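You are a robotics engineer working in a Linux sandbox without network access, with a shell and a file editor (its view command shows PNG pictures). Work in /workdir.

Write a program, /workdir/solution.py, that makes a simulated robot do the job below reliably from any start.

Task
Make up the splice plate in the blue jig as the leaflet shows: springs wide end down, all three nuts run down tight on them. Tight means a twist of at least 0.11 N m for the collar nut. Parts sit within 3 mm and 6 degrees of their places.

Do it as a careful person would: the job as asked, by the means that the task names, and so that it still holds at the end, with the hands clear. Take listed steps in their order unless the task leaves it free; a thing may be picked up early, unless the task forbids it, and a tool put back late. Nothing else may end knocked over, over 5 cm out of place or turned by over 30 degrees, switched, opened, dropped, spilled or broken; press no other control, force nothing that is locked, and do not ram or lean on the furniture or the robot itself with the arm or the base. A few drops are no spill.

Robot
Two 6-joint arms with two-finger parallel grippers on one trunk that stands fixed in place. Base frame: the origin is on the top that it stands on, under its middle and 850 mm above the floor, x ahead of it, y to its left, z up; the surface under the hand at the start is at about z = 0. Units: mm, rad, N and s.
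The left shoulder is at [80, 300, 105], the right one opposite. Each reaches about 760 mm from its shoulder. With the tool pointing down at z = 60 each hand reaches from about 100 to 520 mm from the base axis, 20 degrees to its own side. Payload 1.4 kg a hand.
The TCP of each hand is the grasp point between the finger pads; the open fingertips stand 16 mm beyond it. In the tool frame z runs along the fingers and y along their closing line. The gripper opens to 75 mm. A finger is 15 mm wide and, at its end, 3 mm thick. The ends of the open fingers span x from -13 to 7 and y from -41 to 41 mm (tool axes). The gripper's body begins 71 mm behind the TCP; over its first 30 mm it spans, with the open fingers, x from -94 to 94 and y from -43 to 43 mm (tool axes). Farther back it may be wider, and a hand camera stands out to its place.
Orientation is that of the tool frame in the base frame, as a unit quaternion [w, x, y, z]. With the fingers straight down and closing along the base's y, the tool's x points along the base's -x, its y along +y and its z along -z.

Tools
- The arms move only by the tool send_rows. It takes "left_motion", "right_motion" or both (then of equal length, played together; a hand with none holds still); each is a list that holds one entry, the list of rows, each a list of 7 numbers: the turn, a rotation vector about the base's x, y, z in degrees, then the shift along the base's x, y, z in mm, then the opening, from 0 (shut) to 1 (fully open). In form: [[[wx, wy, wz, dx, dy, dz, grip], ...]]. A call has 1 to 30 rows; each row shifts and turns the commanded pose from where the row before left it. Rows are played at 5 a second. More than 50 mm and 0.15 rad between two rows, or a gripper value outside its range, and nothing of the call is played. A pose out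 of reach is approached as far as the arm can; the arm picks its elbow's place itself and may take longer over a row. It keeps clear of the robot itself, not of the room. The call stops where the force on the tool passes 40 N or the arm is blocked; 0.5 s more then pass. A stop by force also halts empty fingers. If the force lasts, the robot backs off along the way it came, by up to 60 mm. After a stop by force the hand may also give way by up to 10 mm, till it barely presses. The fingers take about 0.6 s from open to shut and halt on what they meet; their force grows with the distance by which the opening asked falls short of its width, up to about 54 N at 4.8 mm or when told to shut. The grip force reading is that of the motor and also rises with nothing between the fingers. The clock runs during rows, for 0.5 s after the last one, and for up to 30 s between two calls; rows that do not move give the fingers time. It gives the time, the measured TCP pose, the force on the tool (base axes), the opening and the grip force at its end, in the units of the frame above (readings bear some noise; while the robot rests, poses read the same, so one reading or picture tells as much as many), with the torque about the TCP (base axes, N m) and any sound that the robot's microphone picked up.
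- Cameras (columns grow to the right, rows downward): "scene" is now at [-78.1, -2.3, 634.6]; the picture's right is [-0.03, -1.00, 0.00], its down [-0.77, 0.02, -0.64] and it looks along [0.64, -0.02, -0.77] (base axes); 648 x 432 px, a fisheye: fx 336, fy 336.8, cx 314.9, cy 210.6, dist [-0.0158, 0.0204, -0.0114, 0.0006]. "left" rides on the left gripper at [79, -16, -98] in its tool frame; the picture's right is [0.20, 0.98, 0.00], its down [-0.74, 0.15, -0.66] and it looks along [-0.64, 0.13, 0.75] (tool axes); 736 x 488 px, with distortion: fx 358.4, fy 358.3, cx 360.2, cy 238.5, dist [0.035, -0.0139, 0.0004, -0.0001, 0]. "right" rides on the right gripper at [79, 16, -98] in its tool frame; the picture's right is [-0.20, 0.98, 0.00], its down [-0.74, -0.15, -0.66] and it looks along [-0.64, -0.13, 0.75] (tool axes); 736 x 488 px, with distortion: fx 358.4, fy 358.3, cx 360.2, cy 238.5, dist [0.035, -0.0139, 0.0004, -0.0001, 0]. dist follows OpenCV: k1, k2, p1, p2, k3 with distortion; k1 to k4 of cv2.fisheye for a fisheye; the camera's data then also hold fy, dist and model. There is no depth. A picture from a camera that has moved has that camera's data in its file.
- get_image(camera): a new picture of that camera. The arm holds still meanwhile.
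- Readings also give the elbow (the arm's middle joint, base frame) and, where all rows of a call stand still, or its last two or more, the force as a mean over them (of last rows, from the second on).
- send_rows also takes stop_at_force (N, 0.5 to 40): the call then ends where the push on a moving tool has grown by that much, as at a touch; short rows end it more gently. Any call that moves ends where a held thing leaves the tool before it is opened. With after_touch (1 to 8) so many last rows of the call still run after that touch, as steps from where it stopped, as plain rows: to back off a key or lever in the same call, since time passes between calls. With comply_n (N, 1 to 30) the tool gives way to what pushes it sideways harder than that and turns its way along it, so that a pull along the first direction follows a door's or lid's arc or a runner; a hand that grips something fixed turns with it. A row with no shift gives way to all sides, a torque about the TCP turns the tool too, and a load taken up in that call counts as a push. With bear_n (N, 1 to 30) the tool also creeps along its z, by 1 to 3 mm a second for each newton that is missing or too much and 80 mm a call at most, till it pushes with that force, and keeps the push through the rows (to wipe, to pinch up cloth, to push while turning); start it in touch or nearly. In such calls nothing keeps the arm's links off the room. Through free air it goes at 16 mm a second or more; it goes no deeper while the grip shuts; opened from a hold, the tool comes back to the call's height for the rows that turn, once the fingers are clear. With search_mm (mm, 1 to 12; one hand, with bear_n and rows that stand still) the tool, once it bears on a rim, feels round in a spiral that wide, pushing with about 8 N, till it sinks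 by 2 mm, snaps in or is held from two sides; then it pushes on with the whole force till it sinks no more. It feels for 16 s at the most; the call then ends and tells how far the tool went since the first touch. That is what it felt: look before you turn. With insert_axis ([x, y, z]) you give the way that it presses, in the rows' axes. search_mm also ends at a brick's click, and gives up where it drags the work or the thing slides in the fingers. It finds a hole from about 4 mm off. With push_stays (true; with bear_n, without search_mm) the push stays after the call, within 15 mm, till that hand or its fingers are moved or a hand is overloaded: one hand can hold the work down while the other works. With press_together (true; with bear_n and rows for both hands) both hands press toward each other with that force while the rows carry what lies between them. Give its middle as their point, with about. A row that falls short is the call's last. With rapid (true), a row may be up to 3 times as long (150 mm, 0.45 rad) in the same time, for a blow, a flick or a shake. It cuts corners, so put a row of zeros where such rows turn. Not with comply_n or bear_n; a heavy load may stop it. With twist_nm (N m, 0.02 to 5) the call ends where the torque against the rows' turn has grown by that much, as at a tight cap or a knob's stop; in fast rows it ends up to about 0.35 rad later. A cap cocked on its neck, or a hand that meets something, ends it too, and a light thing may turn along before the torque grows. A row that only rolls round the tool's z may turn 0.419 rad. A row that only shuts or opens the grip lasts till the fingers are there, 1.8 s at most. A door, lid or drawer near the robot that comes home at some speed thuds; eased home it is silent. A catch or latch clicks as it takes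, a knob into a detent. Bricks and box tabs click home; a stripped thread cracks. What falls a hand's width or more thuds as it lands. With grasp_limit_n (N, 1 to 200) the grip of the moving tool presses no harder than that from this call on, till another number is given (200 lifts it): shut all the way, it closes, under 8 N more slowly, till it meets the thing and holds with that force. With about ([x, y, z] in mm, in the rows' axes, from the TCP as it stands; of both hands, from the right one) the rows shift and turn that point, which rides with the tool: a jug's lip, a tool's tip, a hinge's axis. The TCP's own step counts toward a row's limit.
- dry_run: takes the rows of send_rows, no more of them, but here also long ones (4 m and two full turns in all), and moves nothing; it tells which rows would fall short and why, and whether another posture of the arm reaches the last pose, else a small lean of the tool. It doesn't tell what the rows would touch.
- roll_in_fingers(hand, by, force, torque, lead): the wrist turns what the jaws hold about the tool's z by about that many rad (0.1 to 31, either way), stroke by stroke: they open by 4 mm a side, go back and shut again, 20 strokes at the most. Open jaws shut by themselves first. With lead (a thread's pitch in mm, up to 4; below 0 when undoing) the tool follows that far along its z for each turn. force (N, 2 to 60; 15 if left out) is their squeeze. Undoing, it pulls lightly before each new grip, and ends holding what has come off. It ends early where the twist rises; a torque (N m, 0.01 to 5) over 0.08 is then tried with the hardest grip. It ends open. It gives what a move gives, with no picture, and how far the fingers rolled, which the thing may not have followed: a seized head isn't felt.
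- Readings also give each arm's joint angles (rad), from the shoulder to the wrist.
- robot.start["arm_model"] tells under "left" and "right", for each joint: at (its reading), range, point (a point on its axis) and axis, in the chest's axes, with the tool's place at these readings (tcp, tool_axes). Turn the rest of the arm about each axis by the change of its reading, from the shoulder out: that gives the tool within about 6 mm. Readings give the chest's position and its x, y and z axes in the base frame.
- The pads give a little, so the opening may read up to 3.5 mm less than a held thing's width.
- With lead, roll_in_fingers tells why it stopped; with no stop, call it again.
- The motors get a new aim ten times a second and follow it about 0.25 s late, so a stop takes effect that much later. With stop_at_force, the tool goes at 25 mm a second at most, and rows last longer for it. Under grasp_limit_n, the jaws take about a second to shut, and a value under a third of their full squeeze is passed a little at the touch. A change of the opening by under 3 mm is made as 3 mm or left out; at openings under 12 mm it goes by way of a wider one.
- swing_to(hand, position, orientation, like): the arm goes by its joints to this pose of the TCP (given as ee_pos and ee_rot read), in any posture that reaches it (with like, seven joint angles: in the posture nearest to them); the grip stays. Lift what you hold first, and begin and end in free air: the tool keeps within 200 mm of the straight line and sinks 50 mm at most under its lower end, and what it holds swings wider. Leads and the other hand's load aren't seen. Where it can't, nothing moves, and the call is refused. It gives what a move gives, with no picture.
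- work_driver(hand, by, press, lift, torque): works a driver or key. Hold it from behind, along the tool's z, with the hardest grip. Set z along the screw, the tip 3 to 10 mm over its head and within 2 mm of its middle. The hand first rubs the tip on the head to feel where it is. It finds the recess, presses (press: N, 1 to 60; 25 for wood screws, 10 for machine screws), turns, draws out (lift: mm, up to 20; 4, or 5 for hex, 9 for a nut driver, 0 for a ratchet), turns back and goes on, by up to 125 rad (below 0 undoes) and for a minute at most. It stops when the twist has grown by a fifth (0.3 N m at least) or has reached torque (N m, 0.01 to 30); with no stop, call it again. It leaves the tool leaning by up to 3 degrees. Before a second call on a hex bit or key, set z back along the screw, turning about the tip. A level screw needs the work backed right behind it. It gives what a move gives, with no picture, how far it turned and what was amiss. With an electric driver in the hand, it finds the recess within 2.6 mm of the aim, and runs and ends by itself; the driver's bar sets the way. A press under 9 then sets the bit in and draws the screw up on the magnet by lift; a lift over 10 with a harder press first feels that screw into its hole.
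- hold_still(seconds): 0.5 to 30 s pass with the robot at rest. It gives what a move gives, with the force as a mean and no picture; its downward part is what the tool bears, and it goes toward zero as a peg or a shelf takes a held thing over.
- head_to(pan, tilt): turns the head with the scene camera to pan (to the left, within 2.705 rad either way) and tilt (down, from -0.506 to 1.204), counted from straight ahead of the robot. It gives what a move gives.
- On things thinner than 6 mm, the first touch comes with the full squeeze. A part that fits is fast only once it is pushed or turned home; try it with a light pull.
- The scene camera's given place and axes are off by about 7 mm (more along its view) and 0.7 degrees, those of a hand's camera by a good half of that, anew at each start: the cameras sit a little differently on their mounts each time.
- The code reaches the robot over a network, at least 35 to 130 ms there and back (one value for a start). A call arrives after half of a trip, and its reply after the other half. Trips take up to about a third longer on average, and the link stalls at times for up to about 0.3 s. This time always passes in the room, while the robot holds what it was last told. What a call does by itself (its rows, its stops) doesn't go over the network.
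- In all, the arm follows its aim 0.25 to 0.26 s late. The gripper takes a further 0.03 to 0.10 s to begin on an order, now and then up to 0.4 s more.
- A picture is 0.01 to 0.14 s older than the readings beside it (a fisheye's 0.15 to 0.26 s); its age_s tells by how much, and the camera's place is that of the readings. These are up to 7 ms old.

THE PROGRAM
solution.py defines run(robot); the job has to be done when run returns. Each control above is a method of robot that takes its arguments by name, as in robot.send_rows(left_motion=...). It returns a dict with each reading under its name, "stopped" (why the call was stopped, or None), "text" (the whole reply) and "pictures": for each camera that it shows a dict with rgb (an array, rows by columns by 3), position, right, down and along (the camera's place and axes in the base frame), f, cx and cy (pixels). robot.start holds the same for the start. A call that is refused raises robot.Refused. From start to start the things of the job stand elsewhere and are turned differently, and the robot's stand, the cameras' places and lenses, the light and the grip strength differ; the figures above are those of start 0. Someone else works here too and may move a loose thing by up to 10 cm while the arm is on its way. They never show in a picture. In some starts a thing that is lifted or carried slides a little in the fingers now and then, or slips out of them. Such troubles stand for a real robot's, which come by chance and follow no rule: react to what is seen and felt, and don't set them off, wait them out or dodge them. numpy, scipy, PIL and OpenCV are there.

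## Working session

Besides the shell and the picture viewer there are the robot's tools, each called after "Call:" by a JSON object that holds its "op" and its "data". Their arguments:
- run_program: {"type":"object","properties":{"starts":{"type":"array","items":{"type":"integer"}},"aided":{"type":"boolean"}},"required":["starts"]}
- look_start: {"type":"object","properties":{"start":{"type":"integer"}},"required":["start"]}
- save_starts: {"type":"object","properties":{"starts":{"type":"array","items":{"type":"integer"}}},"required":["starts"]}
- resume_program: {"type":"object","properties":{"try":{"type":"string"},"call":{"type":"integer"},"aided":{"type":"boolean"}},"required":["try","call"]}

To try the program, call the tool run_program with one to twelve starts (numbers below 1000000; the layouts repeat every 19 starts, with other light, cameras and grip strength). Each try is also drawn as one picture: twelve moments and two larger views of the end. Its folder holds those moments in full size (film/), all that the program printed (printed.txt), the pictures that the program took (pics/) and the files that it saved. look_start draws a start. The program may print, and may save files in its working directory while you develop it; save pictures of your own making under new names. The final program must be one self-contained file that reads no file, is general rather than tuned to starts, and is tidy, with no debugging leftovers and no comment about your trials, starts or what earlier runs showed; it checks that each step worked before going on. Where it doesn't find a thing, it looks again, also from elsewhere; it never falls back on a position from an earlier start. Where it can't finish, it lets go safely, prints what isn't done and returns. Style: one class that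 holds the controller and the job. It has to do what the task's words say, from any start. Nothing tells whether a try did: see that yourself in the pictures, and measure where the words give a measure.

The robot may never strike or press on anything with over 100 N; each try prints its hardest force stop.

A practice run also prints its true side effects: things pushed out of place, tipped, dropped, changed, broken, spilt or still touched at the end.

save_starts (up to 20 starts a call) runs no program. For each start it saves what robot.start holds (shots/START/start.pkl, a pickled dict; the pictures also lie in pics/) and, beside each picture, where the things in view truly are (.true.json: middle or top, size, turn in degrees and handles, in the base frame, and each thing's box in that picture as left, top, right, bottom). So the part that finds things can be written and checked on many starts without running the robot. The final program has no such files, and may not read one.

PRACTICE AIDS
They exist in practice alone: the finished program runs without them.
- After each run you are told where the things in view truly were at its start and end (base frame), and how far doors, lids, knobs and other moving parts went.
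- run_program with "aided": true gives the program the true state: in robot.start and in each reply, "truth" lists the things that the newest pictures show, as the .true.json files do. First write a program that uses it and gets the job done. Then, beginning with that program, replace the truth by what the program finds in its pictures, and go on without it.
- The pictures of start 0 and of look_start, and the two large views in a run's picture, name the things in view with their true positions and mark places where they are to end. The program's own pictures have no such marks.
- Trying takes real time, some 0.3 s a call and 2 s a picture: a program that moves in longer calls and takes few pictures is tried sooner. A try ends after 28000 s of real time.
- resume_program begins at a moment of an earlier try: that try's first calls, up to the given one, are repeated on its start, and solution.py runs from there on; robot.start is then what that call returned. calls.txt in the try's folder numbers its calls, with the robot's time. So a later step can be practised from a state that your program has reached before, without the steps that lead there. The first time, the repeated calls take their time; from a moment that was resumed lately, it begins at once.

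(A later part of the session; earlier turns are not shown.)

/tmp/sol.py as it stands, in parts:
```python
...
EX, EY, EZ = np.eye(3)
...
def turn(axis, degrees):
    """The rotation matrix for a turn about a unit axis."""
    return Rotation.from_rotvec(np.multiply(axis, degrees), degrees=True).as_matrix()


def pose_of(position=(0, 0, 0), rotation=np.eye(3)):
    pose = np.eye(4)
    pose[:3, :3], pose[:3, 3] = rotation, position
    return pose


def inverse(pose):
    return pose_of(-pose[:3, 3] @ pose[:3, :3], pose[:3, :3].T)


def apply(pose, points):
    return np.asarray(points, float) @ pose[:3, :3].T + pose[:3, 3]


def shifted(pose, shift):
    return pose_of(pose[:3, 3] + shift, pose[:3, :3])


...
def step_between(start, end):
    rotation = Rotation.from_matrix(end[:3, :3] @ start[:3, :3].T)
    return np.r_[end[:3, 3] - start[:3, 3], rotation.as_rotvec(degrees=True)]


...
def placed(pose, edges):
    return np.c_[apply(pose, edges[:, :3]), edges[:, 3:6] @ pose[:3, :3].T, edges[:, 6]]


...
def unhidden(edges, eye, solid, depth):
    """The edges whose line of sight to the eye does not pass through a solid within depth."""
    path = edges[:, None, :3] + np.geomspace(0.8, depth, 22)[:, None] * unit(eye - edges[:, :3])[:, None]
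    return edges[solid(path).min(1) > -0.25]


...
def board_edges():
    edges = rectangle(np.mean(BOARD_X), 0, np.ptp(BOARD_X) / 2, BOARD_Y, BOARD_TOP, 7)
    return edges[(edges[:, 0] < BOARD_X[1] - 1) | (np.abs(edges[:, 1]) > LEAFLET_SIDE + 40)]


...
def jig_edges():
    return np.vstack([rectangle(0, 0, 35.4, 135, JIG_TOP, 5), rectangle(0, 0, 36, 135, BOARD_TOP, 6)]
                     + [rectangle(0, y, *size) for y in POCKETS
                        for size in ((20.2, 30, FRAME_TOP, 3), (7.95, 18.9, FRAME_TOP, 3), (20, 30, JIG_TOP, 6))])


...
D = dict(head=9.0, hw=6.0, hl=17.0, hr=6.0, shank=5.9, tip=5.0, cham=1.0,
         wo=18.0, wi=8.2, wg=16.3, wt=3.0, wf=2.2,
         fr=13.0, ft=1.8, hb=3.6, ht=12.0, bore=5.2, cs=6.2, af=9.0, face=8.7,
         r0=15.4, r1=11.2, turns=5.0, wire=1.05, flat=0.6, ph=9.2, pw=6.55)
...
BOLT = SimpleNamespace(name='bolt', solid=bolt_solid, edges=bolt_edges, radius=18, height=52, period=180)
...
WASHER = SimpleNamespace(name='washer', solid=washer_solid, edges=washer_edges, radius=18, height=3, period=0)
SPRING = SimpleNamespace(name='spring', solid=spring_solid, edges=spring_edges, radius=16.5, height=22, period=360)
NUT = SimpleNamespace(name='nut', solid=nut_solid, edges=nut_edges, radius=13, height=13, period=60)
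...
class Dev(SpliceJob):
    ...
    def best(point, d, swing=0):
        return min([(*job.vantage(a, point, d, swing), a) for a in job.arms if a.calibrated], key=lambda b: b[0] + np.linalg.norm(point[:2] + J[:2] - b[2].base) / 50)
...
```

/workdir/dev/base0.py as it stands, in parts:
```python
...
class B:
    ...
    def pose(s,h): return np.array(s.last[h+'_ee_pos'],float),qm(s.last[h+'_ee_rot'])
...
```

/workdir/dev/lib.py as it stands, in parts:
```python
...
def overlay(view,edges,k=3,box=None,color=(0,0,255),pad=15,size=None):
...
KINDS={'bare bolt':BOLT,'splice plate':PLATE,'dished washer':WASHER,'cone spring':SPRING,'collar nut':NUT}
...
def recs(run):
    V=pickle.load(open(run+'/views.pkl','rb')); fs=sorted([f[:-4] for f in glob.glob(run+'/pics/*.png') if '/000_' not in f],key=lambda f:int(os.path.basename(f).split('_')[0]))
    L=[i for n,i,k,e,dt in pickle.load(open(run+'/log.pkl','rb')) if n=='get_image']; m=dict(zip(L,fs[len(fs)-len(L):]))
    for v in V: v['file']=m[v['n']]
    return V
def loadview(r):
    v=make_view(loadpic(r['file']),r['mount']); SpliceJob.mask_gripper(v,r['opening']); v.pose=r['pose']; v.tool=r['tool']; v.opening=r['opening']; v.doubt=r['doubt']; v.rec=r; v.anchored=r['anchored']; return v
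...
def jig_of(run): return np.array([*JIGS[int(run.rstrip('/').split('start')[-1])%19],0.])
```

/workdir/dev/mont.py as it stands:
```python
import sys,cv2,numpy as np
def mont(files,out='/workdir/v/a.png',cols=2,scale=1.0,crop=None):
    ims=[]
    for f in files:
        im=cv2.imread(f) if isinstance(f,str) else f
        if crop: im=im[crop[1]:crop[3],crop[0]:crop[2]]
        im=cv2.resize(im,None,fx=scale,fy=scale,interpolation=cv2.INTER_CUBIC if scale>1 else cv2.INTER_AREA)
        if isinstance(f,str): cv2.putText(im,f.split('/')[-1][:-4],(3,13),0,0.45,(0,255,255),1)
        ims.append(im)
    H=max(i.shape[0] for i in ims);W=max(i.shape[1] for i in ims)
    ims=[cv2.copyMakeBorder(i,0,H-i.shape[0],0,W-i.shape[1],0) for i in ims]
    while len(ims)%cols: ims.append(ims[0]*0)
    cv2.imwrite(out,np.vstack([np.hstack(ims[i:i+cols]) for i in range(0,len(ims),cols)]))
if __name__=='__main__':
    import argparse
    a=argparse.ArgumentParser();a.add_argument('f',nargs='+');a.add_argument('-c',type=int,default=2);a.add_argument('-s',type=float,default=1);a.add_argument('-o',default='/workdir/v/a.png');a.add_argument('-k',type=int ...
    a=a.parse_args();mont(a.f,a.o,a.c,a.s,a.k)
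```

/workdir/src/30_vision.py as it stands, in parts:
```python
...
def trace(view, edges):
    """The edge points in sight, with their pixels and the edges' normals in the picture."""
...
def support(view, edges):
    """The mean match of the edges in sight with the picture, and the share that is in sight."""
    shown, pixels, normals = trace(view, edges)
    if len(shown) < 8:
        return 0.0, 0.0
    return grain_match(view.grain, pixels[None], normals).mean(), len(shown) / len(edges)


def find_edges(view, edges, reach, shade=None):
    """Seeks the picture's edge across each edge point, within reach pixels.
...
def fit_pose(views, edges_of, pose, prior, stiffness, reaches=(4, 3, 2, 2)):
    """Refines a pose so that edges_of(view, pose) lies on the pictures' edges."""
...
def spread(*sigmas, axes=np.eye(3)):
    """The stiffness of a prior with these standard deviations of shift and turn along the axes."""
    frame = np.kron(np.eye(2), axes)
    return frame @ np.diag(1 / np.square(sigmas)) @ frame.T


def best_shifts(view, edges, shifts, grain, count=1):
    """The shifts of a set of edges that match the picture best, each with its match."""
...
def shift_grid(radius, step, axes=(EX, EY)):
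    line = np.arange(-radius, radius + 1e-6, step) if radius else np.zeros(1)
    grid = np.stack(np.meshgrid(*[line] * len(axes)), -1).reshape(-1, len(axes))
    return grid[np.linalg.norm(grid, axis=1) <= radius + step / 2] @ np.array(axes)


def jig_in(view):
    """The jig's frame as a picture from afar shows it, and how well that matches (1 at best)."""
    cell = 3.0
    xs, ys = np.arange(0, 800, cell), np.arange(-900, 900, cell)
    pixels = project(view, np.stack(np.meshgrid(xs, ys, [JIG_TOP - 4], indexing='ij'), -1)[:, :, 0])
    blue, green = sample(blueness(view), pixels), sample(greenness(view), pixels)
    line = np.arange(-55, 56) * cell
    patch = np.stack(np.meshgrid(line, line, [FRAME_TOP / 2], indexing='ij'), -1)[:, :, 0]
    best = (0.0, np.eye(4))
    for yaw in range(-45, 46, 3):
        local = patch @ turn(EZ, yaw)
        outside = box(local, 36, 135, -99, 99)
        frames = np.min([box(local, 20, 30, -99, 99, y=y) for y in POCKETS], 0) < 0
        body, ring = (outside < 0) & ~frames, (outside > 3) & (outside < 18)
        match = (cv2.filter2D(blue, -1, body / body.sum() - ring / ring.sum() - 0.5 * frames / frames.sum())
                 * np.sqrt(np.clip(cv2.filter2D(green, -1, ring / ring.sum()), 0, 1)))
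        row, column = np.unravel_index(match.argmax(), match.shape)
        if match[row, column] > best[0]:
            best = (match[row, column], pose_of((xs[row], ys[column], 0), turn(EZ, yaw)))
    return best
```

Call:
{"op": "run_program", "data": {"starts": [1,5,8,11,13,18], "aided": true}}

```text
start 1: the program ran to its end; ended at 124 s after 67 calls; force stops 0; side effects: none; picture: runs/009_start1/film.png
truly, at the start (base frame, mm): splice plate middle [280.0, 393.0, 27.0], turned -90.0 degrees; bare bolt middle [468.0, 552.0, 6.0], turned -67.0 degrees; dished washer middle [280.0, -155.0, 23.0], turned -90.0 degrees; cone spring middle [181.0, -119.0, 23.0], turned -15.0 degrees; bare bolt middle [457.0, 360.0, 38.0], turned 21.0 degrees; dished washer middle [280.0, -220.0, 23.0], turned -90.0 degrees; cone spring middle [471.0, -175.0, 23.0], turned -115.0 degrees; bare bolt middle [351.0, 60.0, 38.0], turned -85.0 degrees; dished washer middle [280.0, -285.0, 23.0], turned -90.0 degrees; cone spring middle [395.0, -339.0, 17.0], turned 67.0 degrees; collar nut middle [303.0, -100.0, 19.0], turned 51.0 degrees; collar nut middle [490.0, -252.0, 19.0], turned 103.0 degrees; collar nut middle [473.0, -341.0, 7.0], turned 61.0 degrees; bolt jig middle [280.0, 100.0, 24.0], turned -90.0 degrees; green kit board middle [375.0, 100.0, 12.0], turned -90.0 degrees; leaflet middle [473.0, 100.0, 145.0], turned -90.0 degrees
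truly, at the end (base frame, mm): splice plate middle [280.0, 393.0, 27.0], turned -90.0 degrees; dished washer middle [280.0, -155.0, 23.0], turned -90.0 degrees; cone spring middle [181.0, -119.0, 23.0], turned -15.0 degrees; bare bolt middle [457.0, 360.0, 38.0], turned 21.0 degrees; dished washer middle [280.0, -220.0, 23.0], turned -90.0 degrees; cone spring middle [471.0, -175.0, 23.0], turned -115.0 degrees; bare bolt middle [351.0, 60.0, 38.0], turned -85.0 degrees; dished washer middle [280.0, -285.0, 23.0], turned -90.0 degrees; cone spring middle [395.0, -339.0, 17.0], turned 67.0 degrees; collar nut middle [303.0, -100.0, 19.0], turned 51.0 degrees; collar nut middle [490.0, -252.0, 19.0], turned 103.0 degrees; collar nut middle [473.0, -341.0, 7.0], turned 61.0 degrees; ring spanner middle [246.0, -553.0, 4.0], turned -78.0 degrees; marker pen middle [330.0, -540.0, 9.0], turned -65.0 degrees; flange nut middle [314.0, 641.0, 40.0], turned to 0.0 degrees (shut 0.0, open 3703.0); hammer bolt middle [314.0, 641.0, 26.0], turned -33.0 degrees
truly, parts that move: flange nut turns from 0 (shut) to 3703 (open) degrees: -0 at the start, -0 to -0 on the way, -0 at the end; flange nut turns from 0 (shut) to 3703 (open) degrees: -0 at the start, -0 to -0 on the way, -0 at the end; flange nut turns from 0 (shut) to 3703 (open) degrees: 0 at the start, 0 to 0 on the way, 0 at the end; flange nut turns from 0 (shut) to 2051 (open) degrees: 0 at the start, 0 to 0 on the way, 0 at the end; sprung washer slides from 0 (shut) to 18 (open) mm: 8 at the start, 8 to 8 on the way, 8 at the end

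start 5: the program ran to its end; ended at 91 s after 56 calls; force stops 0; side effects: none; picture: runs/009_start5/film.png
truly, at the start (base frame, mm): splice plate middle [280.0, 793.0, 27.0], turned -90.0 degrees; bare bolt middle [441.0, 827.0, 38.0], turned -27.0 degrees; dished washer middle [280.0, 245.0, 23.0], turned -90.0 degrees; cone spring middle [344.0, 233.0, 23.0], turned -175.0 degrees; bare bolt middle [224.0, 701.0, 38.0], turned 150.0 degrees; dished washer middle [280.0, 180.0, 23.0], turned -90.0 degrees; cone spring middle [350.0, 180.0, 23.0], turned -90.0 degrees; bare bolt middle [223.0, 837.0, 38.0], turned -112.0 degrees; dished washer middle [280.0, 115.0, 23.0], turned -90.0 degrees; cone spring middle [360.0, 86.0, 23.0], turned -31.0 degrees; collar nut middle [235.0, 296.0, 19.0], turned -148.0 degrees; collar nut middle [420.0, 180.0, 19.0], turned -90.0 degrees; collar nut middle [216.0, 62.0, 7.0], turned 142.0 degrees; sprung washer middle [438.0, -365.0, 111.0], slid to 11.0 (shut 0.0, open 18.0); flange nut middle [338.0, -365.0, 126.0], turned to 0.0 degrees (shut 0.0, open 1438.0); sprung washer middle [338.0, -365.0, 111.0], slid to 11.0 (shut 0.0, open 18.0)
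truly, at the end (base frame, mm): splice plate middle [280.0, 793.0, 27.0], turned -90.0 degrees; bare bolt middle [441.0, 827.0, 38.0], turned -27.0 degrees; dished washer middle [280.0, 245.0, 23.0], turned -90.0 degrees; cone spring middle [344.0, 233.0, 23.0], turned -175.0 degrees; bare bolt middle [224.0, 701.0, 38.0], turned 150.0 degrees; dished washer middle [280.0, 180.0, 23.0], turned -90.0 degrees; cone spring middle [350.0, 180.0, 23.0], turned -90.0 degrees; dished washer middle [280.0, 115.0, 23.0], turned -90.0 degrees; cone spring middle [360.0, 86.0, 23.0], turned -31.0 degrees; collar nut middle [235.0, 296.0, 19.0], turned -148.0 degrees; collar nut middle [420.0, 180.0, 19.0], turned -90.0 degrees; collar nut middle [216.0, 62.0, 7.0], turned 142.0 degrees; flange nut middle [338.0, -365.0, 126.0], turned to 0.0 degrees (shut 0.0, open 1438.0); sprung washer middle [338.0, -365.0, 111.0], slid to 11.0 (shut 0.0, open 18.0); hammer bolt middle [338.0, -365.0, 112.0], turned -90.0 degrees; rail offcut middle [338.0, -365.0, 50.0], turned -180.0 degrees
truly, parts that move: sprung washer slides from 0 (shut) to 18 (open) mm: 11 at the start, 11 to 11 on the way, 11 at the end; flange nut turns from 0 (shut) to 1438 (open) degrees: 0 at the start, 0 to 0 on the way, 0 at the end; flange nut turns from 0 (shut) to 1438 (open) degrees: 0 at the start, 0 to 0 on the way, 0 at the end; flange nut turns from 0 (shut) to 1438 (open) degrees: 0 at the start, 0 to 0 on the way, 0 at the end

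start 8: the program ran to its end; ended at 141 s after 67 calls; force stops 0; side effects: none; picture: runs/009_start8/film.png
truly, at the start (base frame, mm): splice plate middle [230.0, 393.0, 27.0], turned -90.0 degrees; bare bolt middle [425.0, 500.0, 38.0], turned -14.0 degrees; dished washer middle [230.0, -155.0, 23.0], turned -90.0 degrees; cone spring middle [300.0, -155.0, 23.0], turned -90.0 degrees; bare bolt middle [386.0, 386.0, 38.0], turned 116.0 degrees; dished washer middle [230.0, -220.0, 23.0], turned -90.0 degrees; cone spring middle [401.0, -218.0, 23.0], turned 52.0 degrees; bare bolt middle [393.0, 446.0, 38.0], turned -69.0 degrees; dished washer middle [230.0, -285.0, 23.0], turned -90.0 degrees; cone spring middle [429.0, -290.0, 23.0], turned 160.0 degrees; collar nut middle [347.0, -169.0, 19.0], turned 158.0 degrees; collar nut middle [348.0, -233.0, 19.0], turned -52.0 degrees; collar nut middle [368.0, -335.0, 13.0], turned 174.0 degrees; leaflet middle [423.0, 100.0, 145.0], turned -90.0 degrees; green kit board middle [325.0, 100.0, 12.0], turned -90.0 degrees; bolt jig middle [230.0, 100.0, 24.0], turned -90.0 degrees
truly, at the end (base frame, mm): splice plate middle [230.0, 393.0, 27.0], turned -90.0 degrees; bare bolt middle [425.0, 500.0, 38.0], turned -14.0 degrees; dished washer middle [230.0, -155.0, 23.0], turned -90.0 degrees; cone spring middle [300.0, -155.0, 23.0], turned -90.0 degrees; bare bolt middle [386.0, 386.0, 38.0], turned 116.0 degrees; dished washer middle [230.0, -220.0, 23.0], turned -90.0 degrees; cone spring middle [401.0, -218.0, 23.0], turned 52.0 degrees; bare bolt middle [393.0, 446.0, 38.0], turned -69.0 degrees; dished washer middle [230.0, -285.0, 23.0], turned -90.0 degrees; cone spring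 middle [429.0, -290.0, 23.0], turned 160.0 degrees; collar nut middle [347.0, -169.0, 19.0], turned 158.0 degrees; collar nut middle [348.0, -233.0, 19.0], turned -52.0 degrees; collar nut middle [368.0, -335.0, 13.0], turned 174.0 degrees; slotted rail middle [595.0, 492.0, 50.0], turned -89.0 degrees; ring spanner middle [196.0, -553.0, 4.0], turned -78.0 degrees; marker pen middle [280.0, -540.0, 9.0], turned -65.0 degrees
truly, parts that move: flange nut turns from 0 (shut) to 3703 (open) degrees: -0 at the start, -0 to -0 on the way, 0 at the end; flange nut turns from 0 (shut) to 2051 (open) degrees: 0 at the start, 0 to 0 on the way, 0 at the end

start 11: the program ran to its end; ended at 121 s after 63 calls; force stops 0; side effects: none; picture: runs/009_start11/film.png
truly, at the start (base frame, mm): splice plate middle [280.0, 443.0, 27.0], turned -90.0 degrees; bare bolt middle [211.0, 371.0, 38.0], turned -57.0 degrees; dished washer middle [280.0, -105.0, 23.0], turned -90.0 degrees; cone spring middle [350.0, -105.0, 23.0], turned -90.0 degrees; dished washer middle [280.0, -170.0, 23.0], turned -90.0 degrees; cone spring middle [350.0, -170.0, 23.0], turned -90.0 degrees; bare bolt middle [444.0, 628.0, 6.0], turned -3.0 degrees; dished washer middle [280.0, -235.0, 23.0], turned -90.0 degrees; cone spring middle [353.0, -254.0, 23.0], turned -25.0 degrees; collar nut middle [348.0, -51.0, 19.0], turned -71.0 degrees; collar nut middle [430.0, -169.0, 19.0], turned -113.0 degrees; collar nut middle [403.0, -310.0, 7.0], turned -155.0 degrees; bolt jig middle [280.0, 150.0, 24.0], turned -90.0 degrees; green kit board middle [375.0, 150.0, 12.0], turned -90.0 degrees; leaflet middle [473.0, 150.0, 145.0], turned -90.0 degrees; marker pen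 middle [330.0, -490.0, 9.0], turned -65.0 degrees
truly, at the end (base frame, mm): splice plate middle [280.0, 443.0, 27.0], turned -90.0 degrees; bare bolt middle [211.0, 371.0, 38.0], turned -57.0 degrees; dished washer middle [280.0, -105.0, 23.0], turned -90.0 degrees; cone spring middle [350.0, -105.0, 23.0], turned -90.0 degrees; bare bolt middle [472.0, 435.0, 38.0], turned -154.0 degrees; dished washer middle [280.0, -170.0, 23.0], turned -90.0 degrees; cone spring middle [350.0, -170.0, 23.0], turned -90.0 degrees; dished washer middle [280.0, -235.0, 23.0], turned -90.0 degrees; cone spring middle [353.0, -254.0, 23.0], turned -25.0 degrees; collar nut middle [348.0, -51.0, 19.0], turned -71.0 degrees; collar nut middle [430.0, -169.0, 19.0], turned -113.0 degrees; collar nut middle [403.0, -310.0, 7.0], turned -155.0 degrees; ring spanner middle [246.0, -503.0, 4.0], turned -78.0 degrees; marker pen middle [330.0, -490.0, 9.0], turned -65.0 degrees; flange nut middle [314.0, 691.0, 40.0], turned to 0.0 degrees (shut 0.0, open 3703.0); hammer bolt middle [314.0, 691.0, 26.0], turned -33.0 degrees
truly, parts that move: flange nut turns from 0 (shut) to 3703 (open) degrees: 0 at the start, 0 to 0 on the way, 0 at the end; flange nut turns from 0 (shut) to 3703 (open) degrees: 0 at the start, 0 to 0 on the way, 0 at the end; flange nut turns from 0 (shut) to 3703 (open) degrees: -0 at the start, -0 to -0 on the way, -0 at the end; flange nut turns from 0 (shut) to 2051 (open) degrees: 0 at the start, 0 to 0 on the way, 0 at the end

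start 13: the program ran to its end; ended at 18 s after 13 calls; force stops 0; side effects: none; picture: runs/009_start13/film.png
truly, at the start (base frame, mm): splice plate middle [230.0, 293.0, 27.0], turned -90.0 degrees; bare bolt middle [392.0, 466.0, 6.0], turned 5.0 degrees; dished washer middle [230.0, -255.0, 23.0], turned -90.0 degrees; cone spring middle [300.0, -255.0, 23.0], turned -90.0 degrees; dished washer middle [230.0, -320.0, 23.0], turned -90.0 degrees; cone spring middle [300.0, -320.0, 23.0], turned -90.0 degrees; bare bolt middle [442.0, 279.0, 38.0], turned -12.0 degrees; dished washer middle [230.0, -385.0, 23.0], turned -90.0 degrees; cone spring middle [300.0, -385.0, 23.0], turned -90.0 degrees; collar nut middle [347.0, -243.0, 19.0], turned -172.0 degrees; collar nut middle [407.0, -320.0, 19.0], turned -113.0 degrees; collar nut middle [384.0, -411.0, 19.0], turned -147.0 degrees; sprung washer middle [597.0, 252.0, 111.0], slid to 8.0 (shut 0.0, open 18.0); hammer bolt middle [597.0, 252.0, 115.0], turned -89.0 degrees; slotted rail middle [595.0, 392.0, 50.0], turned -89.0 degrees; slotted rail middle [600.0, -191.0, 50.0], turned -90.0 degrees
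truly, at the end (base frame, mm): splice plate middle [230.0, 293.0, 27.0], turned -90.0 degrees; bare bolt middle [392.0, 466.0, 6.0], turned 5.0 degrees; dished washer middle [230.0, -255.0, 23.0], turned -90.0 degrees; cone spring middle [300.0, -255.0, 23.0], turned -90.0 degrees; bare bolt middle [167.0, 343.0, 38.0], turned 45.0 degrees; dished washer middle [230.0, -320.0, 23.0], turned -90.0 degrees; cone spring middle [300.0, -320.0, 23.0], turned -90.0 degrees; bare bolt middle [442.0, 279.0, 38.0], turned -12.0 degrees; dished washer middle [230.0, -385.0, 23.0], turned -90.0 degrees; cone spring middle [300.0, -385.0, 23.0], turned -90.0 degrees; collar nut middle [347.0, -243.0, 19.0], turned -172.0 degrees; collar nut middle [407.0, -320.0, 19.0], turned -113.0 degrees; collar nut middle [384.0, -411.0, 19.0], turned -147.0 degrees; flange nut middle [264.0, 541.0, 40.0], turned to 0.0 degrees (shut 0.0, open 3703.0); hammer bolt middle [264.0, 541.0, 26.0], turned -33.0 degrees; sprung washer middle [264.0, 541.0, 14.0], slid to -0.0 (shut 0.0, open 18.0)
truly, parts that move: sprung washer slides from 0 (shut) to 18 (open) mm: 8 at the start, -0 to 8 on the way, -0 at the end; flange nut turns from 0 (shut) to 3703 (open) degrees: 0 at the start, 0 to 0 on the way, 0 at the end; flange nut turns from 0 (shut) to 3703 (open) degrees: 0 at the start, 0 to 0 on the way, 0 at the end; flange nut turns from 0 (shut) to 3703 (open) degrees: 0 at the start, 0 to 0 on the way, 0 at the end; deep socket turns from 0 (shut) to 360 (open) degrees: -0 at the start, -0 to -0 on the way, -0 at the end
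Traceback (most recent call last):
  File "solution.py", line 956, in run
    try: main(R, job)
         ~~~~^^^^^^^^
  File "solution.py", line 963, in main
    J = np.array([t for t in R.tr + R.start['truth'] if t['name'] == 'bolt jig'][0]['centre'][:2] + [0.])
                 ~~~~~~~~~~~~~~~~~~~~~~~~~~~~~~~~~~~~~~~~~~~~~~~~~~~~~~~~~~~~~~~^^^
IndexError: list index out of range

start 18: the program ran to its end; ended at 128 s after 67 calls; force stops 0; side effects: none; picture: runs/009_start18/film.png
truly, at the start (base frame, mm): splice plate middle [280.0, 493.0, 27.0], turned -90.0 degrees; bare bolt middle [424.0, 435.0, 38.0], turned 177.0 degrees; dished washer middle [280.0, -55.0, 23.0], turned -90.0 degrees; cone spring middle [363.0, -52.0, 23.0], turned -149.0 degrees; dished washer middle [280.0, -120.0, 23.0], turned -90.0 degrees; cone spring middle [353.0, -111.0, 23.0], turned 28.0 degrees; bare bolt middle [346.0, 159.0, 38.0], turned 46.0 degrees; dished washer middle [280.0, -185.0, 23.0], turned -90.0 degrees; cone spring middle [354.0, -238.0, 17.0], turned 97.0 degrees; collar nut middle [314.0, 27.0, 19.0], turned 127.0 degrees; collar nut middle [407.0, -131.0, 19.0], turned -73.0 degrees; collar nut middle [499.0, -260.0, 7.0], turned 86.0 degrees; bolt jig middle [280.0, 200.0, 24.0], turned -90.0 degrees; green kit board middle [375.0, 200.0, 12.0], turned -90.0 degrees; leaflet middle [473.0, 200.0, 145.0], turned -90.0 degrees; marker pen middle [330.0, -440.0, 9.0], turned -65.0 degrees
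truly, at the end (base frame, mm): splice plate middle [280.0, 493.0, 27.0], turned -90.0 degrees; bare bolt middle [424.0, 435.0, 38.0], turned 177.0 degrees; dished washer middle [280.0, -55.0, 23.0], turned -90.0 degrees; cone spring middle [426.0, -79.0, 23.0], turned -143.0 degrees; bare bolt middle [192.0, 398.0, 38.0], turned -71.0 degrees; dished washer middle [280.0, -120.0, 23.0], turned -90.0 degrees; cone spring middle [353.0, -111.0, 23.0], turned 28.0 degrees; bare bolt middle [346.0, 159.0, 38.0], turned 46.0 degrees; dished washer middle [280.0, -185.0, 23.0], turned -90.0 degrees; cone spring middle [354.0, -238.0, 17.0], turned 97.0 degrees; collar nut middle [314.0, 27.0, 19.0], turned 127.0 degrees; collar nut middle [407.0, -131.0, 19.0], turned -73.0 degrees; collar nut middle [499.0, -260.0, 7.0], turned 86.0 degrees; ring spanner middle [246.0, -453.0, 4.0], turned -78.0 degrees; marker pen middle [330.0, -440.0, 9.0], turned -65.0 degrees; flange nut middle [314.0, 741.0, 40.0], turned to 0.0 degrees (shut 0.0, open 3703.0)
truly, parts that move: flange nut turns from 0 (shut) to 1438 (open) degrees: 0 at the start, 0 to 0 on the way, 0 at the end; flange nut turns from 0 (shut) to 3703 (open) degrees: 0 at the start, 0 to 0 on the way, 0 at the end; flange nut turns from 0 (shut) to 2051 (open) degrees: 0 at the start, 0 to 0 on the way, 0 at the end; sprung washer slides from 0 (shut) to 18 (open) mm: -0 at the start, -0 to -0 on the way, -0 at the end
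```

```bash
cd /workdir; for s in 1 5 18; do cat runs/009_start$s/dev.txt | sed 's/array//g; s/np.float64//g' | cut -c1-200 | grep -v "t=" | head -14; done
```

```text
jig 0.52587456 [279. 105.]
left cal 3 [((0.74), ([-1.3, 11.9,  1.3,  0.6,  3.5, -0.1])), ((0.81), ([-0.3,  0.9, -0.3, -0.2, -0.3, -0.1])), ((0.83), ([-0.3,  1.1, -0.5,  0.1,  0.1,  0.3]))]
right cal 3 [((0.87), ([ -7.9, -12.7,  -0.7,  -2. ,   2.3,  -0.3])), ((0.88), ([ 1.4, -0.5, -0.6,  0.1,  0.3, -0. ])), ((0.82), ([ 2.7, -2.7, -1. ,  0.2, -0.2, -0.2]))]
   jump [ 1.   0.6 -0.3 -0.3 -0.   0.1]
   jump [ 4.  -2.1  0.  -0.1 -0.1  0.1]
   jump [ 0.1  0.1  0.2  0.  -0.2  0.2]
   jump [-0.7  1.3 -0.2  0.   0.1  0.2]
   jump [-0.3 -0.2 -0.5  0.4 -0.1 -0.3]
   jump [-1.4  1.   2.6  0.1 -0.  -0.2]
   jump [ 4.6  0.7  0.3  0.7 -0.6  0.1]
   jump [ 0.7 -0.2  1.2 -0.  -0.5  0.1]
   jump [-0.3 -1.2  0.1 -0.1 -0.1 -0. ]
no view {'name': 'collar nut', 'centre': [473.0, -341.0, 7.0], 'size': [26.0, 25.0, 13.0], 'yaw': 61.0, 'tilt': 0, 'foot_top_z': [0.0, 13.0]}
no view {'name': 'collar nut', 'centre': [473.0, -341.0, 7.0], 'size': [26.0, 25.0, 13.0], 'yaw': 61.0, 'tilt': 0, 'foot_top_z': [0.0, 13.0]}
jig 0.3755619 [288. 489.]
left cal 3 [((0.81), ([  4.3, -14.1,   3. ,  -1.1,  -0.5,   1.8])), ((0.86), ([ 4.2, -0.7,  0. ,  0.1,  0.6, -0.3])), ((0.84), ([ 1.7, -1.6, -0.1, -0. , -0.3, -0.2]))]
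skip right
   jump [ 0.1 -2.8 -0.7 -1.   0.4  0. ]
   jump [ 1.3 -0.1  0.  -0.1 -0.2  0. ]
   jump [-0.2 -0.2 -0.4  0.2 -0.3  0.2]
no view 210 380
   jump [ 0.3  0.7  0.6  0.1 -0.   0.2]
   jump [ 1.2  1.  -1.9  0.1  0.1 -0.1]
   jump [ 2.8  1.2 -0.   0.  -0.2 -0.1]
   jump [ 0.  -0.5  0.2 -0.1 -0.2 -0.2]
   jump [ 0.9 -0.9  1.1 -0.1 -0.4 -0.1]
no view {'name': 'collar nut', 'centre': [216.0, 62.0, 7.0], 'size': [26.0, 25.0, 13.0], 'yaw': 142.0, 'tilt': 0, 'foot_top_z': [0.0, 13.0]}
no view {'name': 'collar nut', 'centre': [216.0, 62.0, 7.0], 'size': [26.0, 25.0, 13.0], 'yaw': 142.0, 'tilt': 0, 'foot_top_z': [0.0, 13.0]}
jig 0.45301175 [282. 222.]
left cal 3 [((0.81), ([ 1.7, 23.6,  1.5,  0.9,  1.4, -0.7])), ((0.91), ([ 0.1,  0.5,  0.8,  0.1,  0. , -0.1])), ((0.87), ([-0.2, -0.2,  1.1, -0.1, -0.1,  0.1]))]
right cal 3 [((0.81), ([ 0.4, -6.7, -3.4, -3.6,  0.3,  3.3])), ((0.85), ([ 2.2, -0.3, -0.1,  0.3,  0.1,  0. ])), ((0.8), ([ 3.4, -1.7, -2.2, -0.1,  0.4, -0.4]))]
   jump [ 2.2 -2.5 -3.  -0.4 -0.1  0.2]
   jump [-4.5 -4.5  0.2 -0.2 -0.   0.2]
   jump [ 0.6 -1.2 -1.1 -0.4  0.   0.1]
   jump [-0.1 -0.3 -1.1 -0.1 -0.   0.2]
   jump [ 0.4 -0.6 -0.5  0.3 -0.2 -0.1]
   jump [-0.6 -1.4 -0.9  0.6  0.1 -0.4]
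   jump [-1.2  1.1 -0.9  0.4  0.1 -0.3]
   jump [-0.2  0.5  0.5  0.2 -0.2  0.1]
   jump [ 0.1  0.   0.1  0.  -0.  -0. ]
no view {'name': 'collar nut', 'centre': [499.0, -260.0, 7.0], 'size': [26.0, 25.0, 13.0], 'yaw': 86.0, 'tilt': 180, 'foot_top_z': [0.0, 13.0]}
no view {'name': 'collar nut', 'centre': [499.0, -260.0, 7.0], 'size': [26.0, 25.0, 13.0], 'yaw': 86.0, 'tilt': 180, 'foot_top_z': [0.0, 13.0]}
```

```bash
cd /workdir
python - <<'EOF'
import sys; sys.path.insert(0,'/workdir/dev')
from lib import *
ims=[]
for r in recs('runs/009_start1'):
    if r['tag']=='survey':
        v=loadview(r); ims.append(overlay(v,np.vstack([board_edges(),jig_edges()[::3]]),k=.68,box=np.array([0,0,736,488])))
mont(ims,cols=3)
EOF
```

```text
(no output)
```

View /workdir/v/a.png

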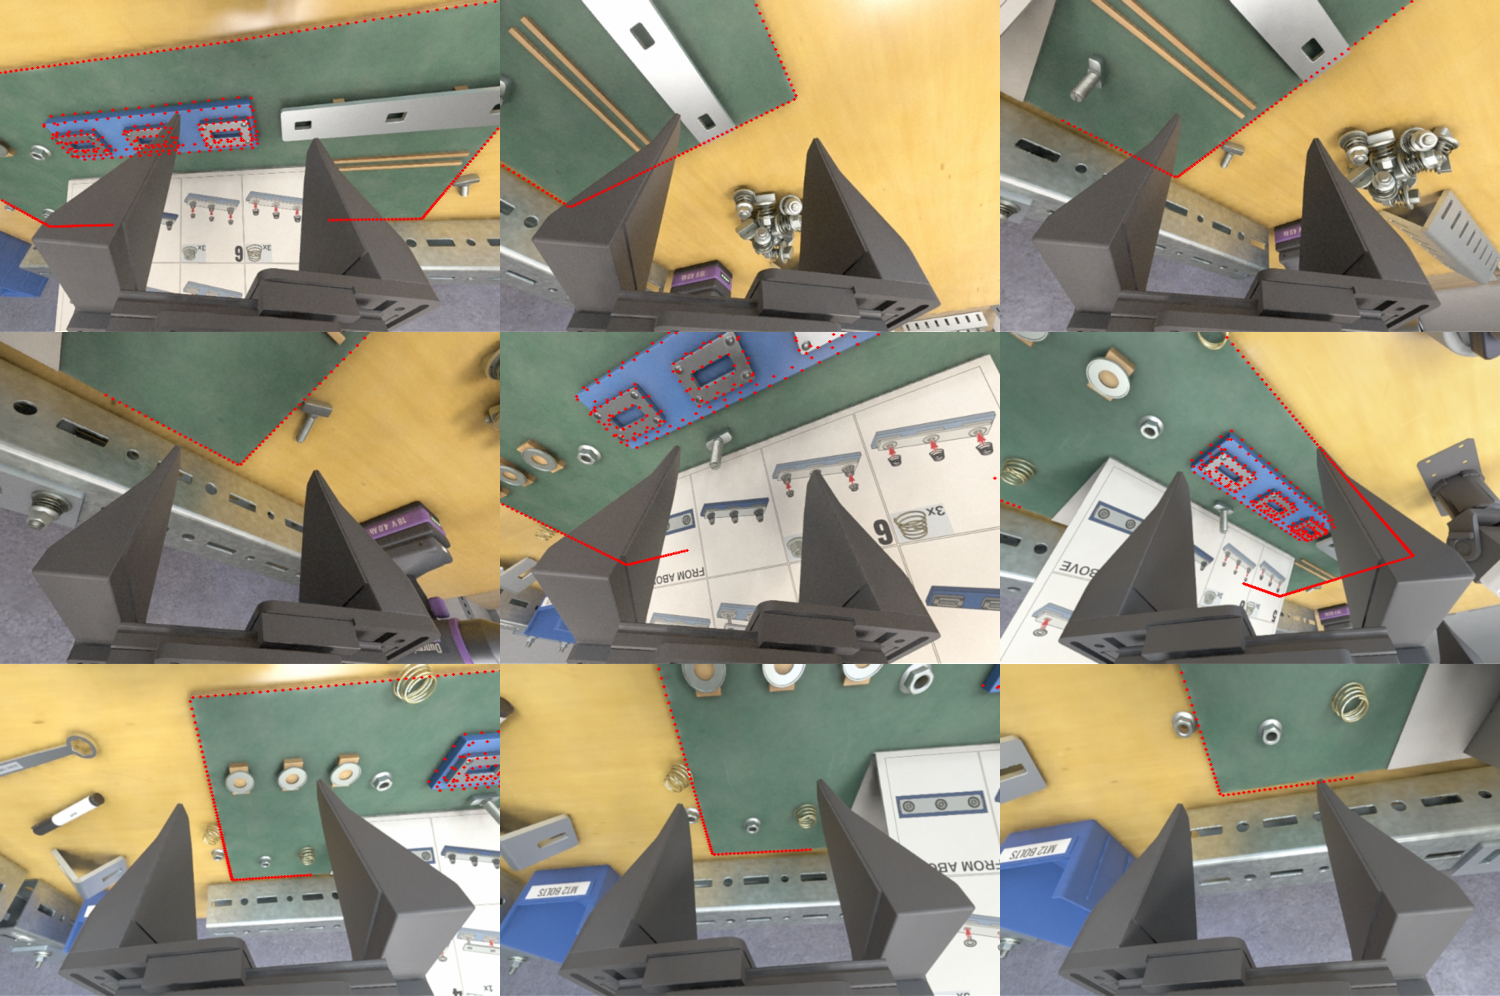

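```bash
cd /workdir; python - <<'EOF'
p='/workdir/src/30_vision.py'; s=open(p).read()
s=s.replace('''def jig_in(view):''','''def part_edges(view, kind, pose, screen=None):
    """The edges of a part at this pose that the view's camera can see."""
    eye = apply(inverse(pose), view.pose[:3, 3])
    edges = kind.edges(eye)
    if kind is not SPRING:
        edges = unhidden(edges, eye, kind.solid, 45)
    edges = placed(pose, edges)
    return edges if screen is None else unhidden(edges, view.pose[:3, 3], screen, 70)


def jig_in(view):''')
open(p,'w').write(s)
EOF
cat > dev/tune.py <<'EOF'
from lib import *
def cases(kind,runs=('009_start1','009_start5','009_start8','009_start11','009_start18'),maxd=235):
    out=[]
    for run in runs:
        J=jig_of(run)
        for r in recs('/workdir/runs/'+run):
            v=None
            for t in r['truth']:
                if KINDS.get(t['name']) is not kind or t['tilt']>2: continue
                c=np.array(t['centre'])-J; c[2]=t['foot_top_z'][0]
                if np.linalg.norm(r['pose'][:3,3]-c)>maxd: continue
                v=v or loadview(r); P=pose_of(c,turn(EZ,t['yaw']))
                if support(v,part_edges(v,kind,P))[1]<.85: continue
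                out.append([v,P,P])
    return out
def refit(c,kind,search=True):
    v,P0,P=c
    if search:
        g=cv2.GaussianBlur(v.grain,(0,0),1.); best=(-1,None)
        for yaw in (range(0,360,30) if kind is SPRING else [0]):
            Q=P0@pose_of((0,0,0),turn(EZ,yaw)); b=best_shifts(v,part_edges(v,kind,Q),shift_grid(5,.5),g)
            if b and b[0][0]>best[0]: best=(b[0][0],shifted(Q,b[0][1]))
        P=c[1]=best[1]; c.append(P0)
    c[2]=fit_pose([v],lambda v,p:part_edges(v,kind,p),P,c[1],spread(3,3,.7,.5,.5,20),(3,2,2))
def cost(C,kind):
    tot=0;n=0
    for v,P0,P,*_ in C:
        e=part_edges(v,kind,P); k=len(trace(v,e)[0]); p,d,g=find_edges(v,e,2); tot+=np.exp(-.5*(d/.5)**2).sum(); n+=k
    return tot/n
def tune(C,kind,keys,rounds=3):
    for it in range(rounds):
        for k in keys:
            st={'turns':.04,'flat':.1,'hr':.4}.get(k,.15); x0=D[k]; sc=[]
            for j in range(-4,5): D[k]=x0+j*st; sc.append(cost(C,kind))
            D[k]=round(x0+(np.argmax(np.convolve(sc,[.25,.5,.25],'same'))-4)*st,2)
        for c in C: refit(c,kind,False)
        print({k:float(D[k]) for k in keys},round(cost(C,kind),3))
def show(C,kind,n=4,size=370): return [overlay(v,part_edges(v,kind,P),size=size,pad=6) for v,_,P,*_ in sorted(C,key=lambda c:np.linalg.norm(c[0].pose[:3,3]-c[2][:3,3]))[:n]]
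if __name__=='__main__':
    ims=[]
    for kind,keys in [(BOLT,['head','hw','hl','hr','shank','tip','cham']),(WASHER,['wo','wi','wt','wf']),(NUT,['fr','ft','hb','ht','bore','af']),(SPRING,['r0','r1','turns','wire','flat'])]:
        C=cases(kind)[:14]
        for c in C: refit(c,kind)
        print(kind.name,len(C),cost(C,kind)); tune(C,kind,keys,2); ims+=show(C,kind)
        print(np.array([step_between(c[3],c[2])[[0,1,2,5]] for c in C]).T.round(1))
    mont(ims,cols=4)
EOF
cd dev; time python tune.py
```

```text
bolt 13 0.5129384372007675Traceback (most recent call last):
  File "/workdir/dev/tune.py", line 44, in <module>
    print(kind.name,len(C),cost(C,kind)); tune(C,kind,keys,2); ims+=show(C,kind)
                                          ~~~~^^^^^^^^^^^^^^^
  File "/workdir/dev/tune.py", line 36, in tune
    for c in C: refit(c,kind,False)
                ~~~~~^^^^^^^^^^^^^^
  File "/workdir/dev/tune.py", line 17, in refit
    v,P0,P=c
    ^^^^^^
ValueError: too many values to unpack (expected 3)

real	0m3.492s
user	0m3.473s
sys	0m0.167s
```

View /workdir/v/a.png

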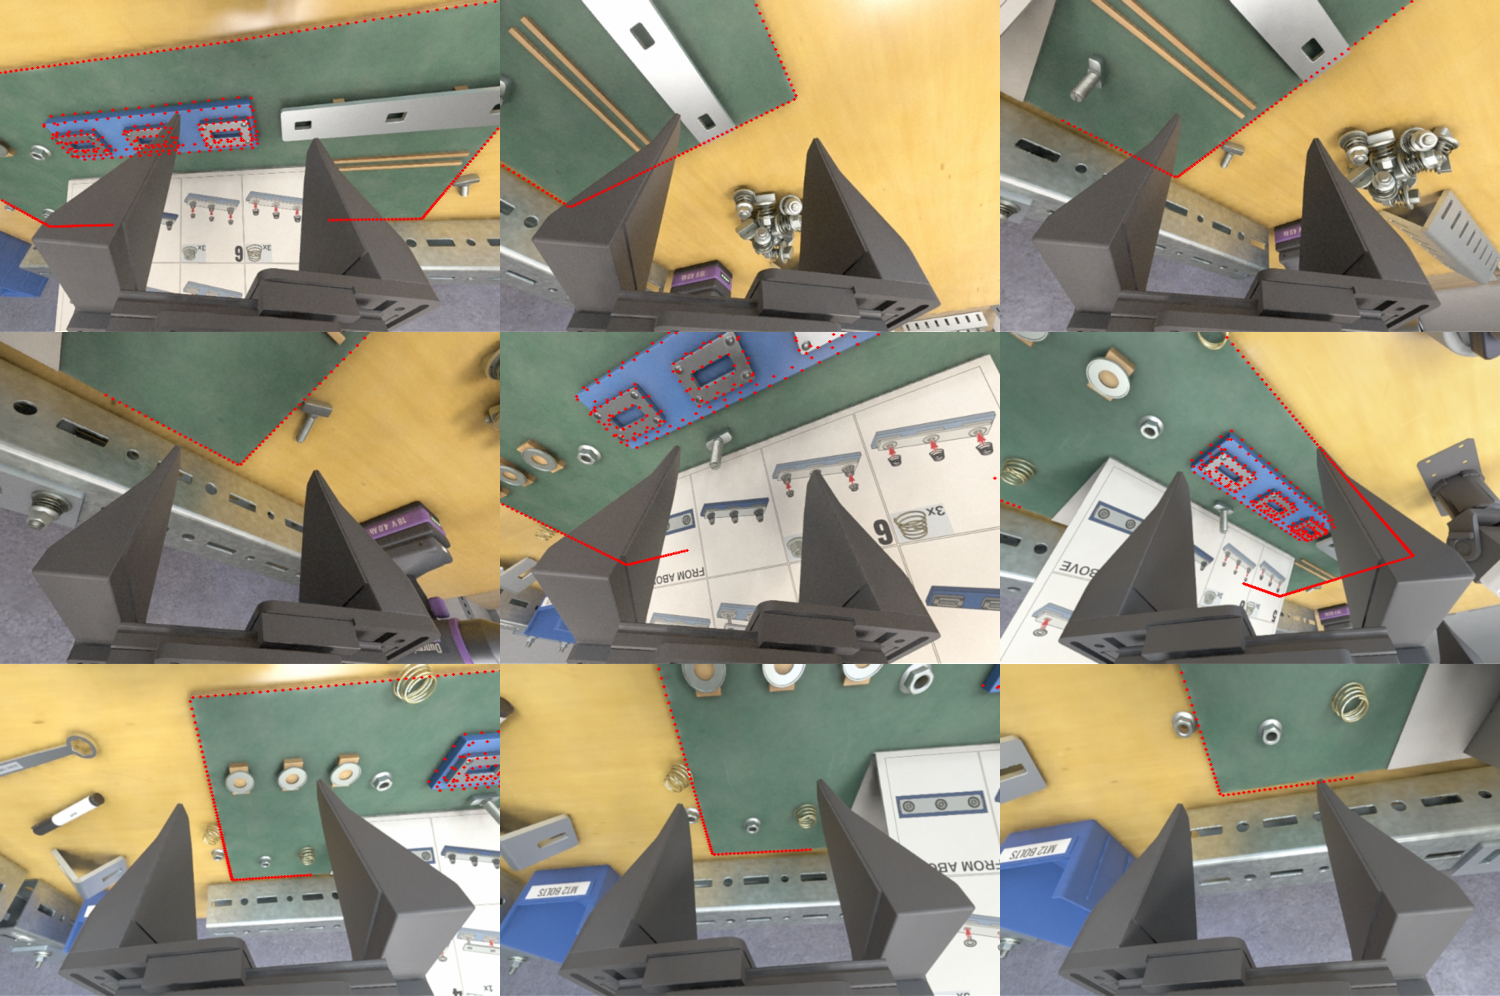

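```bash
cd /workdir/dev; sed -i 's/    v,P0,P=c$/    v,P0,P=c[:3]/' tune.py; time python tune.py
```

```text
bolt 13 0.5129384372007675
{'head': 9.15, 'hw': 6.0, 'hl': 17.0, 'hr': 6.0, 'shank': 5.9, 'tip': 4.85, 'cham': 1.45} 0.527
{'head': 9.3, 'hw': 6.0, 'hl': 17.0, 'hr': 6.0, 'shank': 5.9, 'tip': 4.7, 'cham': 1.9} 0.558
[[ 1.5  1.7 -1.4  0.1 -0.8  1.4  2.1  2.1  0.5  0.2 -0.3  0.7  2.3]
 [-2.2 -2.   3.3  1.7 -3.7  1.1 -3.2 -4.   0.5 -0.6 -0.6 -0.5 -0.5]
 [-0.3 -0.2 -0.4 -0.1 -0.2  0.3 -0.1 -0.2 -0.   0.   0.1 -0.2 -0.3]
 [-1.4 -1.4 -1.3  0.9  0.2  0.  -1.1  0.6 -0.2 -0.4 -0.7 -1.8 -1.2]]
washer 14 0.6111179987952589
{'wo': 17.85, 'wi': 8.2, 'wt': 3.0, 'wf': 2.35} 0.629
{'wo': 17.85, 'wi': 8.2, 'wt': 3.15, 'wf': 2.5} 0.643
[[-2.9 -2.7 -0.   0.6  0.  -2.  -0.6 -0.2  0.1  1.1  0.7  1.7  2.   1.1]
 [-0.5 -0.5  1.   0.8 -0.5  1.6  1.4  0.5  0.7 -2.3 -0.4  0.  -1.5 -0.5]
 [-0.3 -0.2 -0.1 -0.1  0.1  0.2  0.1  0.2  0.1  0.2  0.4  0.1 -0.2  0. ]
 [ 0.  -0.1 -0.  -0.2 -0.  -0.1  0.1  0.1 -0.   0.1  0.  -0.   0.2  0. ]]
nut 14 0.6189910479287869
{'fr': 13.0, 'ft': 1.35, 'hb': 3.9, 'ht': 11.7, 'bore': 5.05, 'af': 9.0} 0.652
{'fr': 13.0, 'ft': 1.2, 'hb': 3.9, 'ht': 11.7, 'bore': 5.05, 'af': 9.0} 0.656
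[[-5.7 -3.4  0.3  0.1 -0.6 -0.3 -0.4  1.5  1.5  0.7  1.8  1.2 -3.5 -1.6]
 [-1.1 -0.6 -0.2  0.8  0.7 -0.9  0.1 -1.3 -1.1  0.2 -1.5 -2.4 -1.3  0.1]
 [-0.3 -0.3  0.   0.1  0.1  0.2  0.1 -0.2 -0.1  0.1 -0.1 -0.1 -0.1  0.1]
 [-1.2 -0.6  0.4 -0.6  2.  -1.2 -0.6 -1.  -0.4  0.4 -0.4 -0.  -0.4  0.1]]
spring 14 0.4972863432105095
{'r0': 15.4, 'r1': 11.2, 'turns': 5.08, 'wire': 0.6, 'flat': 0.3} 0.551
{'r0': 15.25, 'r1': 11.2, 'turns': 5.08, 'wire': 0.45, 'flat': 0.2} 0.586
[[  -0.8    1.8   -0.    -0.7    0.3    1.4    1.8    1.2    0.6    2.8    3.     2.8    1.7    1.7]
 [   1.2    0.     2.4    1.2   -1.8    2.8    0.4   -2.3    1.2    0.4    2.    -2.8   -0.7    2.1]
 [  -0.2   -0.1   -0.2    0.     0.1   -0.2   -0.2   -0.2    0.1   -0.    -0.2   -0.1   -0.    -0. ]
 [-152.2    0.3   57.6 -150.    89.6 -122.    57.6  176.8  -88.7   92.7 -153.6 -179.8 -150.9 -150.7]]
real	0m20.749s
user	0m20.569s
sys	0m0.384s
```

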